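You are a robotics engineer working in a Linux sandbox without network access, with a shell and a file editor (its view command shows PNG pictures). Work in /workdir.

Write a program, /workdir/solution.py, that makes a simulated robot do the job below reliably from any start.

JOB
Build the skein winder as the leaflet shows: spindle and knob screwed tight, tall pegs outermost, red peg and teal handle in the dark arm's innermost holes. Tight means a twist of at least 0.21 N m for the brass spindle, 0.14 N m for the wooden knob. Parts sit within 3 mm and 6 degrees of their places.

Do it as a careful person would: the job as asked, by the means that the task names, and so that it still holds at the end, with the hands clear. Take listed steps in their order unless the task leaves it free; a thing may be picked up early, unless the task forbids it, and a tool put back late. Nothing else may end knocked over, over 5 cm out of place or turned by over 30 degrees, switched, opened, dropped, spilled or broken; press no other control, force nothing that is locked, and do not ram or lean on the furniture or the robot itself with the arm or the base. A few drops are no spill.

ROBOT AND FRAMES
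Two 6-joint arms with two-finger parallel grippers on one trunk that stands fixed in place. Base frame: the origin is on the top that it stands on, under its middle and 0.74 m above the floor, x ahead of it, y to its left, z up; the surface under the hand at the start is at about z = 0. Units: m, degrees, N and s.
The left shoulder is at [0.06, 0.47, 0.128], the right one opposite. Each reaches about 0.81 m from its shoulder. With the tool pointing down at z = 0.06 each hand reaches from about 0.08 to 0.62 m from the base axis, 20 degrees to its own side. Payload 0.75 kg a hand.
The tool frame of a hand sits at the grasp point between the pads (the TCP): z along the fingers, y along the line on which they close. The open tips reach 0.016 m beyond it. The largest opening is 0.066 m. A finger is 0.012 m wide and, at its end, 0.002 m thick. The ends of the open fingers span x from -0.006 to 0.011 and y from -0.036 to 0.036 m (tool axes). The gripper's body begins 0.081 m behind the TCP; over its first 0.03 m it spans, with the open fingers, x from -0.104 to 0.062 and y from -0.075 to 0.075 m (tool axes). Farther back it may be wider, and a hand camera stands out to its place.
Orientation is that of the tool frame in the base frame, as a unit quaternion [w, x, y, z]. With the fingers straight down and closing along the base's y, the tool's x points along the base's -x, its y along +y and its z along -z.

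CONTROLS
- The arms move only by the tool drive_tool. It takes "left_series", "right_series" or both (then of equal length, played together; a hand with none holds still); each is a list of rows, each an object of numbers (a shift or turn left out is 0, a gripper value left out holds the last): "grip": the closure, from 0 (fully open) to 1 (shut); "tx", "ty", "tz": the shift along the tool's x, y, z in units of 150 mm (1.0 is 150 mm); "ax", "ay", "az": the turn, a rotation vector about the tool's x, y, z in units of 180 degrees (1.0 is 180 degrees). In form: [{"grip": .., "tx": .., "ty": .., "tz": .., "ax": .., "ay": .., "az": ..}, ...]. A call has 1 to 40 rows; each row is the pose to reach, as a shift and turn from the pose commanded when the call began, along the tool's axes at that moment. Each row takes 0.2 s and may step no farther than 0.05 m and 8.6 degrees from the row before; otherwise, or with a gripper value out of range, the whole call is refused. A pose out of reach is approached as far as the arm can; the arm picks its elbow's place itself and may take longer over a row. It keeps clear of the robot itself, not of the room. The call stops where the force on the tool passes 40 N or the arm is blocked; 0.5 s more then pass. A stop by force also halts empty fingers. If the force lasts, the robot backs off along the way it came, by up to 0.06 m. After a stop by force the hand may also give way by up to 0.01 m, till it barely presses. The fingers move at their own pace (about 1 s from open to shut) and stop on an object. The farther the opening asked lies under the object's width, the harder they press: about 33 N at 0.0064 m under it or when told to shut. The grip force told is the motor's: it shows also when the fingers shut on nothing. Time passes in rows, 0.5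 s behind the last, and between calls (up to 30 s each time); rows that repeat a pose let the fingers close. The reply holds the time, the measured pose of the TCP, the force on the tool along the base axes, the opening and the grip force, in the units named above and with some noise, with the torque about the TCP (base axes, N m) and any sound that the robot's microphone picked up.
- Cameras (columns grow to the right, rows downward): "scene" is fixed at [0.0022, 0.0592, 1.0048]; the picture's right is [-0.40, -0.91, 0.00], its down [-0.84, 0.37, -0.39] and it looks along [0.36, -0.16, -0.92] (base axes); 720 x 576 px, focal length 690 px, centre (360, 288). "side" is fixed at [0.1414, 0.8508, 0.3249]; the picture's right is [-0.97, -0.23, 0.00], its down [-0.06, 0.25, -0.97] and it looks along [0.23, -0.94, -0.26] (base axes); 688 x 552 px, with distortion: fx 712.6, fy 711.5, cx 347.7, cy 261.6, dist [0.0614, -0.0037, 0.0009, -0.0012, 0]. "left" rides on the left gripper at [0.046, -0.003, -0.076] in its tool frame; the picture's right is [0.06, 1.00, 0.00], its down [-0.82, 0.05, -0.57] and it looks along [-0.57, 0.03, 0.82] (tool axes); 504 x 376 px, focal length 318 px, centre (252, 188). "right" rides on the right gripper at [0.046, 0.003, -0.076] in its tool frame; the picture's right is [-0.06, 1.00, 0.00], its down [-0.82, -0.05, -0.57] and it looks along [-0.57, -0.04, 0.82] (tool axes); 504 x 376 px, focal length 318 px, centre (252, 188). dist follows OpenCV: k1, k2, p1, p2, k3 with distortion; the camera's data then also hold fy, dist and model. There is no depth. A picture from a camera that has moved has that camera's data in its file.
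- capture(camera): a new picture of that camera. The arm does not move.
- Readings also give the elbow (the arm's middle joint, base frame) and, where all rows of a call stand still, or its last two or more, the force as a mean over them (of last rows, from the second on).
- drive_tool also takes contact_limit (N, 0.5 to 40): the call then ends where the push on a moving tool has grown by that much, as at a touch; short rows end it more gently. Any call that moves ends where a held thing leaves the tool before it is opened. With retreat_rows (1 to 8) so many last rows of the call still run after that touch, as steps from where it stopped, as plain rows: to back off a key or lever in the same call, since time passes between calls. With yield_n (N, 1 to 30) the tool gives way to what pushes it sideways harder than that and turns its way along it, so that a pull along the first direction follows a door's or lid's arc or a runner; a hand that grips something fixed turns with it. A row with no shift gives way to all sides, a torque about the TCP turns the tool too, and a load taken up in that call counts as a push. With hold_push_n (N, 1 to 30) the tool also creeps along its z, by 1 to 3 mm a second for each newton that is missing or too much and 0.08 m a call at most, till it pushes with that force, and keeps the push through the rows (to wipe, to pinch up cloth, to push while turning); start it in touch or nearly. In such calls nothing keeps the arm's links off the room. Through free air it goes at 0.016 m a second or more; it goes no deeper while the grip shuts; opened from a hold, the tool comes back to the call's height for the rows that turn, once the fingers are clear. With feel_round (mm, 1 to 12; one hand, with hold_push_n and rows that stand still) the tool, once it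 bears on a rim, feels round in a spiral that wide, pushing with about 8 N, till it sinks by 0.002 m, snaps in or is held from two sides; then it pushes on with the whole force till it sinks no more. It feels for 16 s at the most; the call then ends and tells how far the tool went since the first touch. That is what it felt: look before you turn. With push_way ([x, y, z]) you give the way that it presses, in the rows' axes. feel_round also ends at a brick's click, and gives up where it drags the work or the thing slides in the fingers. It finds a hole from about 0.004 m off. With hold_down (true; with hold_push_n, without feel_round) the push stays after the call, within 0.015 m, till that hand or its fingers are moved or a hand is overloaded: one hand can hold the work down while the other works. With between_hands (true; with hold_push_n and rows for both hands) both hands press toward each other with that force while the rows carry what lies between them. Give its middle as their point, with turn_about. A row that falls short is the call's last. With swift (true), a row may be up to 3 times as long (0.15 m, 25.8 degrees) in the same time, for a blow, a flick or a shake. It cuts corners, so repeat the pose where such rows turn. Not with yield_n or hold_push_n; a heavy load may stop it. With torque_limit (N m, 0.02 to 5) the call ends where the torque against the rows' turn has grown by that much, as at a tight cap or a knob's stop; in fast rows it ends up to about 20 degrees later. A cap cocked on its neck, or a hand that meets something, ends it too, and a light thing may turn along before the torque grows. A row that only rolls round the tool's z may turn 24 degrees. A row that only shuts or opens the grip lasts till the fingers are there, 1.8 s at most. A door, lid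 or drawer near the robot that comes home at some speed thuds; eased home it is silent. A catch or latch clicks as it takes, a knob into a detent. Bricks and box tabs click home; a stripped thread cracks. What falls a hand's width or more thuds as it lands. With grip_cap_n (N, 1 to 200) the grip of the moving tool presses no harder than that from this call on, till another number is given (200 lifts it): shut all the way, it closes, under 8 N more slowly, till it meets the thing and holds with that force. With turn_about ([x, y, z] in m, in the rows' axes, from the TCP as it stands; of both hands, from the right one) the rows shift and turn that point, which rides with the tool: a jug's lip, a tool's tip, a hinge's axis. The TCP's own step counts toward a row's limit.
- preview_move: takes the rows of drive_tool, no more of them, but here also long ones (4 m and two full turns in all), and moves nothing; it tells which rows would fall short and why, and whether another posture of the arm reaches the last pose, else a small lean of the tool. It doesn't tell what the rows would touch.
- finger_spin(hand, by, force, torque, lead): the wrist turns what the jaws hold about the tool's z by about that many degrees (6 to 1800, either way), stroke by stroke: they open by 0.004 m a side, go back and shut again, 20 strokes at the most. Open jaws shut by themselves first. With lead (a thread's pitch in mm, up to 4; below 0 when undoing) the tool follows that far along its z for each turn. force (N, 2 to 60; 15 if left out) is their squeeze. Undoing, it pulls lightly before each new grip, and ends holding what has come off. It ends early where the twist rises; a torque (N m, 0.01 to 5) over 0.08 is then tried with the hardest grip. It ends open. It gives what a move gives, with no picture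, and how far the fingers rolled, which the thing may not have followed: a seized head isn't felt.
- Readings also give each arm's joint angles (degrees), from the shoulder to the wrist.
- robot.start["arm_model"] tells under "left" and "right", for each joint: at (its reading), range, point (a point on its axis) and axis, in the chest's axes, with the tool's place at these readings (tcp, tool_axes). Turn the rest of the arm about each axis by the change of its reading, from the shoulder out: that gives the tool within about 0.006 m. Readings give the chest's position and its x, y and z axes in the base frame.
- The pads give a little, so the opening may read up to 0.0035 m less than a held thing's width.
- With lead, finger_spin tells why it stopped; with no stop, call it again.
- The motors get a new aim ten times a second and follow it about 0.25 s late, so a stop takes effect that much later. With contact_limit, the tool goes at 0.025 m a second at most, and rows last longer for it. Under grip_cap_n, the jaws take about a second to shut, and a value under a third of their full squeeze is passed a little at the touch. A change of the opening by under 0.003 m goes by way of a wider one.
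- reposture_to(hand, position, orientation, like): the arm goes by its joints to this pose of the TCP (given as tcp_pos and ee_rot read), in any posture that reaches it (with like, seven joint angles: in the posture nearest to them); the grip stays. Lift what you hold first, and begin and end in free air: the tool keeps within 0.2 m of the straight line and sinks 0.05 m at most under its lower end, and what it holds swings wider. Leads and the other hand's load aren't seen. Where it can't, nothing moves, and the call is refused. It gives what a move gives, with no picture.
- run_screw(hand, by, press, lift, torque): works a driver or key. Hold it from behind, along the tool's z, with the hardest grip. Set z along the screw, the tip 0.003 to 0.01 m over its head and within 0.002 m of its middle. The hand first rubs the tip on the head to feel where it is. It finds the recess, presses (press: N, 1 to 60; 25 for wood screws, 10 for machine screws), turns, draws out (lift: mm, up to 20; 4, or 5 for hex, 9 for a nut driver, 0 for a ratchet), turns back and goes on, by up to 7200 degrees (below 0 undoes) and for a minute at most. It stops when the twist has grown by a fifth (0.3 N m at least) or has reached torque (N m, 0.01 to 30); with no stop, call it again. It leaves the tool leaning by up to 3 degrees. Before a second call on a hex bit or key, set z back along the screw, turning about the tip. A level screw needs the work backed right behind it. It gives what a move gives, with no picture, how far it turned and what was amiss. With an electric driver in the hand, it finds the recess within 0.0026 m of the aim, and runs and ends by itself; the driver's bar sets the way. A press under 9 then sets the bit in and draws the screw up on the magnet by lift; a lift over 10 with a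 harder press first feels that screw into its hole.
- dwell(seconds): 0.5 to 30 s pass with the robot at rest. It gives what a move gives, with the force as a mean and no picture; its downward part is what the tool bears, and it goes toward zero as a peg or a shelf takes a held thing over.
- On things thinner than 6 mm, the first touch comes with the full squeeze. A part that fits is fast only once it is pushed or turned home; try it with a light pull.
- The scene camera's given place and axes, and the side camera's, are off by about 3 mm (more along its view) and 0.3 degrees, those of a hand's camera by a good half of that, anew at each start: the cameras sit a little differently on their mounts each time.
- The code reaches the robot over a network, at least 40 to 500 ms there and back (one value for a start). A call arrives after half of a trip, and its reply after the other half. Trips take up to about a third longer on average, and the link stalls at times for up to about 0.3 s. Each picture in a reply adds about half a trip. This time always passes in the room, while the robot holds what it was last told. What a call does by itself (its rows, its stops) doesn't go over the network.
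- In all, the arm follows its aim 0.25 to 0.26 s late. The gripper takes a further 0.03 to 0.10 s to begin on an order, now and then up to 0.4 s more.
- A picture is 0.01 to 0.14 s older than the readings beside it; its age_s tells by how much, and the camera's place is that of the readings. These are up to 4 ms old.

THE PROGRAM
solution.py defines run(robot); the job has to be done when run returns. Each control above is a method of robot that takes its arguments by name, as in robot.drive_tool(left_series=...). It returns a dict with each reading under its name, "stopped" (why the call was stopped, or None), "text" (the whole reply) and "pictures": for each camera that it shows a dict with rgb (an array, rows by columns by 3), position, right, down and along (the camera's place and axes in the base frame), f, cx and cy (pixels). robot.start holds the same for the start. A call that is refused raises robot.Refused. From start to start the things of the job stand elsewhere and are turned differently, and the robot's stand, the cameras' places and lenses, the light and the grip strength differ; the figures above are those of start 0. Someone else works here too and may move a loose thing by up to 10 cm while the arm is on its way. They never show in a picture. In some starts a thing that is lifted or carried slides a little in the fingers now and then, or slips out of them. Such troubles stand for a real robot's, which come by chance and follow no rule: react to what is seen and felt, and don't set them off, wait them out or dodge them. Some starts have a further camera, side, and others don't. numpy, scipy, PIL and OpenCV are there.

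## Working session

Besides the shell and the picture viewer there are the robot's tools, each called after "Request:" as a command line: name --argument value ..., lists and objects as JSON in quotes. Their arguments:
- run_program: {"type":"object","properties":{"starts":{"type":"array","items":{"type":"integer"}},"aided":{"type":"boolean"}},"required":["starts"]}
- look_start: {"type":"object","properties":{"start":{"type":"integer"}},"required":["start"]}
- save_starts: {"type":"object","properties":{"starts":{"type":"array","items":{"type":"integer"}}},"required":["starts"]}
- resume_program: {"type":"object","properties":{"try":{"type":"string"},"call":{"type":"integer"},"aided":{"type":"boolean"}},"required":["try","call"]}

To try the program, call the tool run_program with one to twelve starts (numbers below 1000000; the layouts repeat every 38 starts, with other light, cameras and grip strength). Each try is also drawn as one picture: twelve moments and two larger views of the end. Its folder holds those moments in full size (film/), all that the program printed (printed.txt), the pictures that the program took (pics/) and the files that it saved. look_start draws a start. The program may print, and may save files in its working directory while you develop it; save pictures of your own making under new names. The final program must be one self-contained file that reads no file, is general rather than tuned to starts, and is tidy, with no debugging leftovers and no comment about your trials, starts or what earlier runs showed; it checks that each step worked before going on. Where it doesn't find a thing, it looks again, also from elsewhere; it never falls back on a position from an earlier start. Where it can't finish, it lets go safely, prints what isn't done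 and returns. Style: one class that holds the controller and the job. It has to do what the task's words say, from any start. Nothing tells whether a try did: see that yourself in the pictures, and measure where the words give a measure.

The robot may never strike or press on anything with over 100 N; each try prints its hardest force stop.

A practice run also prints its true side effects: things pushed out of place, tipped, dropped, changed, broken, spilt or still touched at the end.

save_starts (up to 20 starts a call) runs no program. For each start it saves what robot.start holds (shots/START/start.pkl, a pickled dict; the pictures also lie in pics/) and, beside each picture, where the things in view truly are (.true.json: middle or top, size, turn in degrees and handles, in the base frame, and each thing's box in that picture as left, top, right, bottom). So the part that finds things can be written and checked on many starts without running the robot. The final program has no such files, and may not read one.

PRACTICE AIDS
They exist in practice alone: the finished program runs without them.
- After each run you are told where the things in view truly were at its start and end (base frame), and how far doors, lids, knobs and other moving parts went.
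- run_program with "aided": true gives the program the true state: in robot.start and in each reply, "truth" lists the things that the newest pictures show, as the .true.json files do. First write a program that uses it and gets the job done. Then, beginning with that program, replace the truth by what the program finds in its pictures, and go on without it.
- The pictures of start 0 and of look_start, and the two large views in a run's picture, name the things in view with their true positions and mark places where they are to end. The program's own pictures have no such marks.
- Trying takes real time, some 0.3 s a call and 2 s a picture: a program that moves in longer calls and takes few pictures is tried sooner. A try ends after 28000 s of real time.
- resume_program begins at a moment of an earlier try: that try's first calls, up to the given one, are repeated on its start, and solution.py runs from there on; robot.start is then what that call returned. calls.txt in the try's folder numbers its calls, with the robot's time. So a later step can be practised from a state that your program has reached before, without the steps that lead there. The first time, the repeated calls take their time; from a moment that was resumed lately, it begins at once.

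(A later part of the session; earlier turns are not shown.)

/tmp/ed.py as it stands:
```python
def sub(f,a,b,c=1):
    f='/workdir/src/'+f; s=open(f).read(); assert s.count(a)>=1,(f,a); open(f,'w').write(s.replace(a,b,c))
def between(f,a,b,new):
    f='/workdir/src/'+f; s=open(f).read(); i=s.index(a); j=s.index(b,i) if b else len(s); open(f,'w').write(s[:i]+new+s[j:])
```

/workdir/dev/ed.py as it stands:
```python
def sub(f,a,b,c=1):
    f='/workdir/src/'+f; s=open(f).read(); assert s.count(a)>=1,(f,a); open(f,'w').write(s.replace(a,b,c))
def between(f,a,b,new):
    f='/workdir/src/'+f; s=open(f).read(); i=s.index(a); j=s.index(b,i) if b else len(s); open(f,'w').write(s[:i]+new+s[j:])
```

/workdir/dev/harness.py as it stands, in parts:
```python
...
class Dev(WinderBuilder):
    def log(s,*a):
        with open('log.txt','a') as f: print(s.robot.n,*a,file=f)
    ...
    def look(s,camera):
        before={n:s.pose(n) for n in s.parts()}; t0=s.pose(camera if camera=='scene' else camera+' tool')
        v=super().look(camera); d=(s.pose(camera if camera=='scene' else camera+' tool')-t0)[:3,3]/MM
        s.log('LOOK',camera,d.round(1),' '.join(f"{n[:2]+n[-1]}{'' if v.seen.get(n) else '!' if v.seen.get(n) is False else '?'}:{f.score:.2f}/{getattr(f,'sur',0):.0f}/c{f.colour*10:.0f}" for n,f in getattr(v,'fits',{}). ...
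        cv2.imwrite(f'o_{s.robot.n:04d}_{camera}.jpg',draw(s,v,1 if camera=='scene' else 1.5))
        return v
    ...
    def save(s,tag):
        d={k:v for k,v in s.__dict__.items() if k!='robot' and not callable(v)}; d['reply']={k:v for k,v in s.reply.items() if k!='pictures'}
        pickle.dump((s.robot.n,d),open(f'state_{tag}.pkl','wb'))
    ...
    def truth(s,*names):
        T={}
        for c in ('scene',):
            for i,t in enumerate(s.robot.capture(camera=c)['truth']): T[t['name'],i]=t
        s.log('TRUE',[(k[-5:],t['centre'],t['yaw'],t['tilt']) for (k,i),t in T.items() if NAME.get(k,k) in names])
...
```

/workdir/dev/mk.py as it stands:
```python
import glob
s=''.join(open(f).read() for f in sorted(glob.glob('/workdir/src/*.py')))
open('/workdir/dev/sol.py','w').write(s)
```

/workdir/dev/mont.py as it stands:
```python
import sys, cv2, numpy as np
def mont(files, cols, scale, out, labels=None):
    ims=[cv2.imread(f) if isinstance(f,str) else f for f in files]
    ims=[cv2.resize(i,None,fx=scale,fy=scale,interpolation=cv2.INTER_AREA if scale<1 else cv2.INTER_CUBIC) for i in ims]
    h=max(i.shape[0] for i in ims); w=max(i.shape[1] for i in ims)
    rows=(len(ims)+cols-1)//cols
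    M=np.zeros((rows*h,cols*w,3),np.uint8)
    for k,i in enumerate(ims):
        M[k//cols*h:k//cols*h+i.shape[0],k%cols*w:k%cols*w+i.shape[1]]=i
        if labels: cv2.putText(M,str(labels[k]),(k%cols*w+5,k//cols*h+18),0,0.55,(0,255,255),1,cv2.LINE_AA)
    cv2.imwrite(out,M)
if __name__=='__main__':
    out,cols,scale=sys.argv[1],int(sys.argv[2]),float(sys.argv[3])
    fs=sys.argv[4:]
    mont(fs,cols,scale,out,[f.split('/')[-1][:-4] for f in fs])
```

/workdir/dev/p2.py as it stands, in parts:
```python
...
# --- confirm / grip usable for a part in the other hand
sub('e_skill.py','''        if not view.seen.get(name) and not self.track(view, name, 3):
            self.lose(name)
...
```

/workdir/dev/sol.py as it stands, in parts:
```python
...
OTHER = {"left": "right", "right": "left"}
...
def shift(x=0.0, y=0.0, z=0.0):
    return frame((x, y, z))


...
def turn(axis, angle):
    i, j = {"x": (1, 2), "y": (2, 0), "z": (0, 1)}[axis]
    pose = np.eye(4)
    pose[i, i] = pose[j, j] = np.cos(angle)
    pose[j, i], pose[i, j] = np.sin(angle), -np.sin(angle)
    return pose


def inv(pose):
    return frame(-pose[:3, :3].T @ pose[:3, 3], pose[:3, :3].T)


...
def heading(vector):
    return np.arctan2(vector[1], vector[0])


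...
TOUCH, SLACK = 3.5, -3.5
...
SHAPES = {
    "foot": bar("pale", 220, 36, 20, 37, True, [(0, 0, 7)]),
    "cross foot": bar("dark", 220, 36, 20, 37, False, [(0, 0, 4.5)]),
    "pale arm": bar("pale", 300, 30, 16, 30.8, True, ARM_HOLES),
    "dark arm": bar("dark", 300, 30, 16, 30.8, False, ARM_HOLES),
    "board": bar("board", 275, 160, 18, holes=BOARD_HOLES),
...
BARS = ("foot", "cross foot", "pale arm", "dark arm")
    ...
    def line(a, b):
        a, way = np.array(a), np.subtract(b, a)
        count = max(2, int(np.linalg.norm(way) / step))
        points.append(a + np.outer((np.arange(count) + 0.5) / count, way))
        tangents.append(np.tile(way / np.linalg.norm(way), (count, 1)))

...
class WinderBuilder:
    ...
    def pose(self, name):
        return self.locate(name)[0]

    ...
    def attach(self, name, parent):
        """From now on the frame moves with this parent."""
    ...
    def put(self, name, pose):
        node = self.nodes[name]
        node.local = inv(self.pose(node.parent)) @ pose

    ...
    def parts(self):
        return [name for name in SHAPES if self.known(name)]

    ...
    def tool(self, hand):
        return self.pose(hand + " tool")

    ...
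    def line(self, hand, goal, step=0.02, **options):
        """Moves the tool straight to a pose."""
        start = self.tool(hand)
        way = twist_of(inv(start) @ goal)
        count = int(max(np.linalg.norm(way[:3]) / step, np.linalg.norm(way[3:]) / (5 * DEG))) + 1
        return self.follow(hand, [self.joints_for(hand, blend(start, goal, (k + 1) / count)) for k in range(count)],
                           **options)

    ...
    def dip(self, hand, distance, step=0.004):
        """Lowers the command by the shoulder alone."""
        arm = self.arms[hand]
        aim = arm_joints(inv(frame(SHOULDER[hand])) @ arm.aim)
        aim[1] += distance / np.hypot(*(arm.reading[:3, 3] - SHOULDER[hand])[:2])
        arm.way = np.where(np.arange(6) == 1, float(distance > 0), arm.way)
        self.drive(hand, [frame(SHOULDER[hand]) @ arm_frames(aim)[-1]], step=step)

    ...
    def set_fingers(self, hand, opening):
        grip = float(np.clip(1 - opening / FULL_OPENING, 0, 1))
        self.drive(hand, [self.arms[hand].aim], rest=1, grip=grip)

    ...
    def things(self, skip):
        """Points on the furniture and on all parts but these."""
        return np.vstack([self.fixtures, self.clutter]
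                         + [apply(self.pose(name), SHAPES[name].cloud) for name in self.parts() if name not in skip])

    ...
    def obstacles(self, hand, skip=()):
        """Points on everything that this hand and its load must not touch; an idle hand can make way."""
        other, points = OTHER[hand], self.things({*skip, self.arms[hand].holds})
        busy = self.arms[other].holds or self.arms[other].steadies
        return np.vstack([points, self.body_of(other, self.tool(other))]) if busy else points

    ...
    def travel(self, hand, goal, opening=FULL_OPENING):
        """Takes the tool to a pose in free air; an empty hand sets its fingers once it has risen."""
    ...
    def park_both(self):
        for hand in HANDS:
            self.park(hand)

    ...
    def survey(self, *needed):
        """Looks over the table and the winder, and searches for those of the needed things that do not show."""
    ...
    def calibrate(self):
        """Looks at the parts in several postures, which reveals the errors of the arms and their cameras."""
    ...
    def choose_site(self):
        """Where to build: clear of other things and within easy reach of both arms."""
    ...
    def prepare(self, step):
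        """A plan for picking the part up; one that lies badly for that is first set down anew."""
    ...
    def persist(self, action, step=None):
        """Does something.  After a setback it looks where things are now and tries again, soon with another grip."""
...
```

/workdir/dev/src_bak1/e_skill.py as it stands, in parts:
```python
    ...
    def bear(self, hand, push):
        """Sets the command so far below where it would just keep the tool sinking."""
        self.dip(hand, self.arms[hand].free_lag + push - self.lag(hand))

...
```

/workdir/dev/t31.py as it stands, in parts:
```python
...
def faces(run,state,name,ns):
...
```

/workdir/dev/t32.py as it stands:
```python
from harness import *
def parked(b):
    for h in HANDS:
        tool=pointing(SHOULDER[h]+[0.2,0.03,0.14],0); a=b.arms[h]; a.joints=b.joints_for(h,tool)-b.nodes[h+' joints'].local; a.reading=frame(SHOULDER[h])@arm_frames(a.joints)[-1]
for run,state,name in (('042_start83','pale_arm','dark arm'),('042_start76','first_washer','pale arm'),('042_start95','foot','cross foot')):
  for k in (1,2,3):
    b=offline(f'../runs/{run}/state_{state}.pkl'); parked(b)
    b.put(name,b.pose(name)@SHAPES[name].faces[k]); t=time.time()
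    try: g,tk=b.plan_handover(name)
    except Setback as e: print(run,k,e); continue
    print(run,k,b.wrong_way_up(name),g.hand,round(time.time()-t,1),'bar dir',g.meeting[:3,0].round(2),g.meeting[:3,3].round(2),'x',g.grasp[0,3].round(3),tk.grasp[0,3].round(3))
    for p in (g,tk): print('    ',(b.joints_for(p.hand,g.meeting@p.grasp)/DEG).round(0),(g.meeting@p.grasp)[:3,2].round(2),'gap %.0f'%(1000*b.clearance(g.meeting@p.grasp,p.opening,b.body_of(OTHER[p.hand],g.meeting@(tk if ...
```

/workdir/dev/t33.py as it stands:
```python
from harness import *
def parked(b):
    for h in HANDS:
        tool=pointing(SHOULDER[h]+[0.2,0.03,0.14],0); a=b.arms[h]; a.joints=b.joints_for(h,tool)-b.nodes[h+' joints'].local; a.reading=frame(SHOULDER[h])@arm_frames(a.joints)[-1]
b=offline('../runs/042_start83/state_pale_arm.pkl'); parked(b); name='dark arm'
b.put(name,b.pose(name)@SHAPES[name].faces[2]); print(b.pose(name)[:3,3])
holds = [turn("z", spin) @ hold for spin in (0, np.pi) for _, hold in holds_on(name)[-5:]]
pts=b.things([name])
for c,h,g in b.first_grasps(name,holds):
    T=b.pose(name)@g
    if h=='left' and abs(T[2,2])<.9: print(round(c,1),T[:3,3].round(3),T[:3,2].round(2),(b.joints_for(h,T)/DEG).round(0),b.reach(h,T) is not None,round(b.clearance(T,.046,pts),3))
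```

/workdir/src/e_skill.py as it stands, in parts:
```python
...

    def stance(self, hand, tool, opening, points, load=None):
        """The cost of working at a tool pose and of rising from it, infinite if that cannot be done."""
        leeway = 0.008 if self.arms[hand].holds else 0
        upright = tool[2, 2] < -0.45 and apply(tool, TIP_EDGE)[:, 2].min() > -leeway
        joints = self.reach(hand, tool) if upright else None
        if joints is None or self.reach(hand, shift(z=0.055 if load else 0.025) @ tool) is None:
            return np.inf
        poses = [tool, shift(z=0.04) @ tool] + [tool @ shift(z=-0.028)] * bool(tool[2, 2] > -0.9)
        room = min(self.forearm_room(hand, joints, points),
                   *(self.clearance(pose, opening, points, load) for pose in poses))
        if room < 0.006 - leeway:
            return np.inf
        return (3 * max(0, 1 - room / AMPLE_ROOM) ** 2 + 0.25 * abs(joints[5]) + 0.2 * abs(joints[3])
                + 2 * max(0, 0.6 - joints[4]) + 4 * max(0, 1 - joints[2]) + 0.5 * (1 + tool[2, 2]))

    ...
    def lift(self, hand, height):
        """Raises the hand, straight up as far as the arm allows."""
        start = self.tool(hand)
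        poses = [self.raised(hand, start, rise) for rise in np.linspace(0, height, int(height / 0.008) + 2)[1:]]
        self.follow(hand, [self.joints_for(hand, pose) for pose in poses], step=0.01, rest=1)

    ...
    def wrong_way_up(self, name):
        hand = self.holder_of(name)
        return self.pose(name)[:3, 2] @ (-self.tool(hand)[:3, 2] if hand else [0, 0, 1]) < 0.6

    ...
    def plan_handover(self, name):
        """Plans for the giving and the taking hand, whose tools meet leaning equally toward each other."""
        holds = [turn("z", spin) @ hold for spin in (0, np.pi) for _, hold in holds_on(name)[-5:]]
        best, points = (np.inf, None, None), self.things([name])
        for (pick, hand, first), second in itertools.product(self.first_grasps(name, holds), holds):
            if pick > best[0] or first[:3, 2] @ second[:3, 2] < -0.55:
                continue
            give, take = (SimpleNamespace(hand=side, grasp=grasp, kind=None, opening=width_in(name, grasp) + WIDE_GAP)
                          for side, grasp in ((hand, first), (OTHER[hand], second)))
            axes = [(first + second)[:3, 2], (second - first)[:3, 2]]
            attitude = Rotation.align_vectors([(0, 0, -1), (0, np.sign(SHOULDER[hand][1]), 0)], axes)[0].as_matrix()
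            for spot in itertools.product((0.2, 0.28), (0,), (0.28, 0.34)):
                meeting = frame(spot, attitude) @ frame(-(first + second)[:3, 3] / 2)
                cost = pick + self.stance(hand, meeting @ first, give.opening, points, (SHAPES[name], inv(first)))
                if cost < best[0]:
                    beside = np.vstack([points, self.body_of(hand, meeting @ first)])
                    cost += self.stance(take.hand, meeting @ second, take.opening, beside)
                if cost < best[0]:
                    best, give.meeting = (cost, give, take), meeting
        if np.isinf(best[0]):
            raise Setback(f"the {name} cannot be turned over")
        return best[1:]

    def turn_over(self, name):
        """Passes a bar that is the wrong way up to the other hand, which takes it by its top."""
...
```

```bash
cd /workdir/dev; cat >> t33.py <<'E'
print([ (n,b.pose(n)[:3,3].round(3)) for n in b.parts() if abs(b.pose(n)[1,3]-.36)<.15])
c=b.clutter; c=c[(np.abs(c[:,:2]-[.36,.36])<[.2,.1]).all(1)]; print(len(c),c.min(0),c.max(0)); print(np.unique(c[:,1].round(3),return_counts=True))
E
python3 t33.py | tail -4; ls ../runs/042_start83/o_00[0-9]*scene.jpg; python3 mont.py v.png 2 1 ../runs/042_start83/o_0551_scene.jpg ../runs/042_start83/o_0556_scene.jpg
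```

```text
inf [0.4  0.36 0.02] [-0.5  -0.01 -0.87] [-14.  29.  95.  -7.  85. 167.] True 0.001
[('dark arm', array([0.36, 0.36, 0.02]))]
416 [0.19 0.42 0.  ] [0.53 0.45 0.06]
(array([0.42, 0.43, 0.44, 0.45]), array([ 96, 100, 104, 116]))
../runs/042_start83/o_0003_scene.jpg
../runs/042_start83/o_0033_scene.jpg
```

View /workdir/dev/v.png

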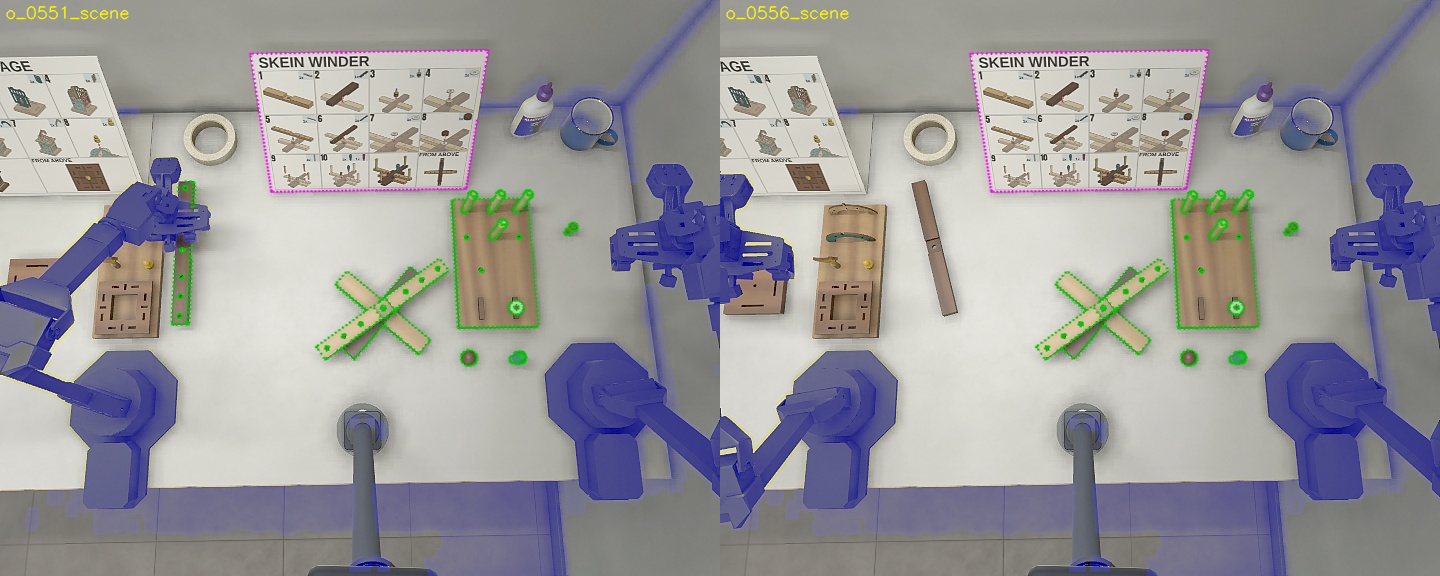

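```bash
cd /workdir/dev; cat > p3.py <<'E'
from ed import *
sub('e_skill.py','''    def stance(self, hand, tool, opening, points, load=None):''','''    def stance(self, hand, tool, opening, points, load=None, steepness=0.45):''')
sub('e_skill.py','upright = tool[2, 2] < -0.45 and','upright = tool[2, 2] < -steepness and')
sub('e_skill.py','first[:3, 2] @ second[:3, 2] < -0.55','first[:3, 2] @ second[:3, 2] < -0.9')
sub('e_skill.py','''                cost = pick + self.stance(hand, meeting @ first, give.opening, points, (SHAPES[name], inv(first)))
''','''                load = SHAPES[name], inv(first)
                cost = pick + self.stance(hand, meeting @ first, give.opening, points, load, steepness=0)
''')
sub('e_skill.py','take.opening, beside)','take.opening, beside, steepness=0)')
E
python3 p3.py; python3 mk.py; python3 t32.py | head -9
cat > /workdir/solution.py <<'E'
import sys; sys.path.insert(0,'/workdir/dev')
from harness import *
import os
@guarded
def run(b):
    n=int(os.getcwd().split('start')[-1]); name=('dark arm','pale arm','cross foot','foot')[n%4]; k=(2,2,1,3,2,1)[n//4%6]
    b.survey(*BARS,'board'); b.calibrate(); b.steps[0].place=b.choose_site()
    step=[s for s in b.steps if s.part==name][0]; shape=SHAPES[name]; face=shape.faces[k]
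    b.log('FLIP',name,k)
    # put the bar on face k: the hand-over in reverse
    was=b.pose(name); b.put(name,was@face)
    best=None
    for _ in (0,):
        give,take=b.plan_handover(name); b.put(name,was)
        pts=b.things([name]); opts=[]
        for s in (0,np.pi):
            for swap in (0,1):
                R=turn('z',s); h=OTHER[take.hand] if swap else take.hand
                opts.append((b.stance(h,was@R@take.grasp,take.opening,pts)+.01*swap,s,swap))
        c,s,swap=min(opts); b.log('rev',c,s,swap)
        R=turn('z',s); meeting=give.meeting
        if swap: meeting=shift(meeting[0,3])@turn('z',np.pi)@shift(-meeting[0,3])@meeting; give.hand,take.hand=take.hand,give.hand
        b.put(name,was@R)
        take.meeting=meeting
        b.plan_handover=lambda nm:(take,give)
        b.turn_over(name); del b.plan_handover
    h=give.hand; mid=(was[:3,3]+[0,-.02*np.sign(was[1,3]),0]); yaw=heading(was[:3,0])
    def cost(p): return b.stance(h,p@inv(b.nodes[name].local),.046,b.obstacles(h),(shape,b.nodes[name].local))
    place=min((shift(*(was[:2,3]+d))@turn('z',yaw+a)@face for a in (0,np.pi) for d in ([0,0],[0,-.02],[0,.02],[0,-.04])),key=cost)
    goal=lambda z:shift(z=z)@place@inv(b.nodes[name].local)
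    b.travel(h,goal(.04)); b.look(h); b.line(h,goal(.008),step=.004)
    for _ in range(12):
        if b.arms[h].push>4: break
        b.dip(h,.002)
    b.bear(h,SLACK); b.attach(name,None); b.arms[h].holds=None; b.set_fingers(h,.055); b.lift(h,.06)
    b.nodes[name].lost=True; b.log('LAID t=%.0f'%b.reply['t']); b.survey(name); b.truth(name); b.save('laid')
    b.log('UP',b.pose(name)[2,:3].round(1),b.wrong_way_up(name))
    b.persist(lambda:b.prepare(step),step); b.park_both(); b.log('END t=%.0f'%b.reply['t']); b.truth(name)
E
```

```text
042_start83 1 True left 0.8 bar dir [ 0.87 -0.35  0.35] [0.29 0.01 0.27] x -0.038 0.04
     [-59.   1.  94. -29.  49. -17.] [ 0.   -0.71 -0.71] gap 35
     [51.  8. 78. 30. 60. 44.] [ 0.    0.71 -0.71] gap 27
042_start83 2 True left 0.5 bar dir [ 0.    0.26 -0.97] [0.28 0.01 0.34] x 0.032 -0.04
     [-50.  -3. 107. -83.  39. -86.] [-0.   -0.97 -0.26] gap 54
     [ 50.  -4.  95.  68.  42. -75.] [ 0.    0.97 -0.26] gap 54
042_start83 3 True left 0.9 bar dir [-0.87  0.35 -0.35] [0.2  0.01 0.33] x 0.032 -0.04
     [-71.  -5.  89. -16.  54. 143.] [ 0.   -0.71 -0.71] gap 33
     [62.  1. 76. 21. 64. 59.] [-0.    0.71 -0.71] gap 32
```

```bash
cd /workdir; ls; cat solution.py; ls dev | head -80; wc -l src/*.py dev/sol.py
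```

```text
dev
pics
runs
shots
solution.py
src
start0
import sys; sys.path.insert(0,'/workdir/dev')
from harness import *
import os
@guarded
def run(b):
    n=int(os.getcwd().split('start')[-1]); name=('dark arm','pale arm','cross foot','foot')[n%4]; k=(2,2,1,3,2,1)[n//4%6]
    b.survey(*BARS,'board'); b.calibrate(); b.steps[0].place=b.choose_site()
    step=[s for s in b.steps if s.part==name][0]; shape=SHAPES[name]; face=shape.faces[k]
    b.log('FLIP',name,k)
    # put the bar on face k: the hand-over in reverse
    was=b.pose(name); b.put(name,was@face)
    best=None
    for _ in (0,):
        give,take=b.plan_handover(name); b.put(name,was)
        pts=b.things([name]); opts=[]
        for s in (0,np.pi):
            for swap in (0,1):
                R=turn('z',s); h=OTHER[take.hand] if swap else take.hand
                opts.append((b.stance(h,was@R@take.grasp,take.opening,pts)+.01*swap,s,swap))
        c,s,swap=min(opts); b.log('rev',c,s,swap)
        R=turn('z',s); meeting=give.meeting
        if swap: meeting=shift(meeting[0,3])@turn('z',np.pi)@shift(-meeting[0,3])@meeting; give.hand,take.hand=take.hand,give.hand
        b.put(name,was@R)
        take.meeting=meeting
        b.plan_handover=lambda nm:(take,give)
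        b.turn_over(name); del b.plan_handover
    h=give.hand; mid=(was[:3,3]+[0,-.02*np.sign(was[1,3]),0]); yaw=heading(was[:3,0])
    def cost(p): return b.stance(h,p@inv(b.nodes[name].local),.046,b.obstacles(h),(shape,b.nodes[name].local))
    place=min((shift(*(was[:2,3]+d))@turn('z',yaw+a)@face for a in (0,np.pi) for d in ([0,0],[0,-.02],[0,.02],[0,-.04])),key=cost)
    goal=lambda z:shift(z=z)@place@inv(b.nodes[name].local)
    b.travel(h,goal(.04)); b.look(h); b.line(h,goal(.008),step=.004)
    for _ in range(12):
        if b.arms[h].push>4: break
        b.dip(h,.002)
    b.bear(h,SLACK); b.attach(name,None); b.arms[h].holds=None; b.set_fingers(h,.055); b.lift(h,.06)
    b.nodes[name].lost=True; b.log('LAID t=%.0f'%b.reply['t']); b.survey(name); b.truth(name); b.save('laid')
    b.log('UP',b.pose(name)[2,:3].round(1),b.wrong_way_up(name))
    b.persist(lambda:b.prepare(step),step); b.park_both(); b.log('END t=%.0f'%b.reply['t']); b.truth(name)
__pycache__
a.txt
b.txt
ba_006_start0.pkl
ba_006_start4.pkl
base0.py
cal1.py
cal2.py
cal3.py
cal4.py
cal5.py
cal6.py
cal7.py
cal8.py
cl.py
col.py
dbg.py
e1.py
e10.py
e11.py
e12.py
e13.py
e14.py
e2.py
e3.py
e4.py
e5.py
e6.py
e7.py
e8.py
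e9.py
ed.py
fell.py
fin.py
geo.py
harness.py
jt.py
lay.py
lay2.py
lg
m0.png
m18.png
m27.png
m36.png
m9.png
mk.py
mont.py
near.py
o1.txt
o2.txt
ortho.py
p1.py
p2.py
p3.py
pg
plot.py
rig.py
sm
sol.py
src_bak1
src_bak2
src_bak3
src_bak4
src_bak5
src_bak6
t1.py
t10.py
t11.py
t12.py
t13.py
t14.py
t15.py
t16.py
t17.py
t18.py
t19.py
t2.py
t20.py
t21.py
t22.py
   473 src/a_head.py
   320 src/b_est.py
   213 src/c_find.py
   280 src/d_move.py
   540 src/e_skill.py
   385 src/f_job.py
  2211 dev/sol.py
  4422 total
```

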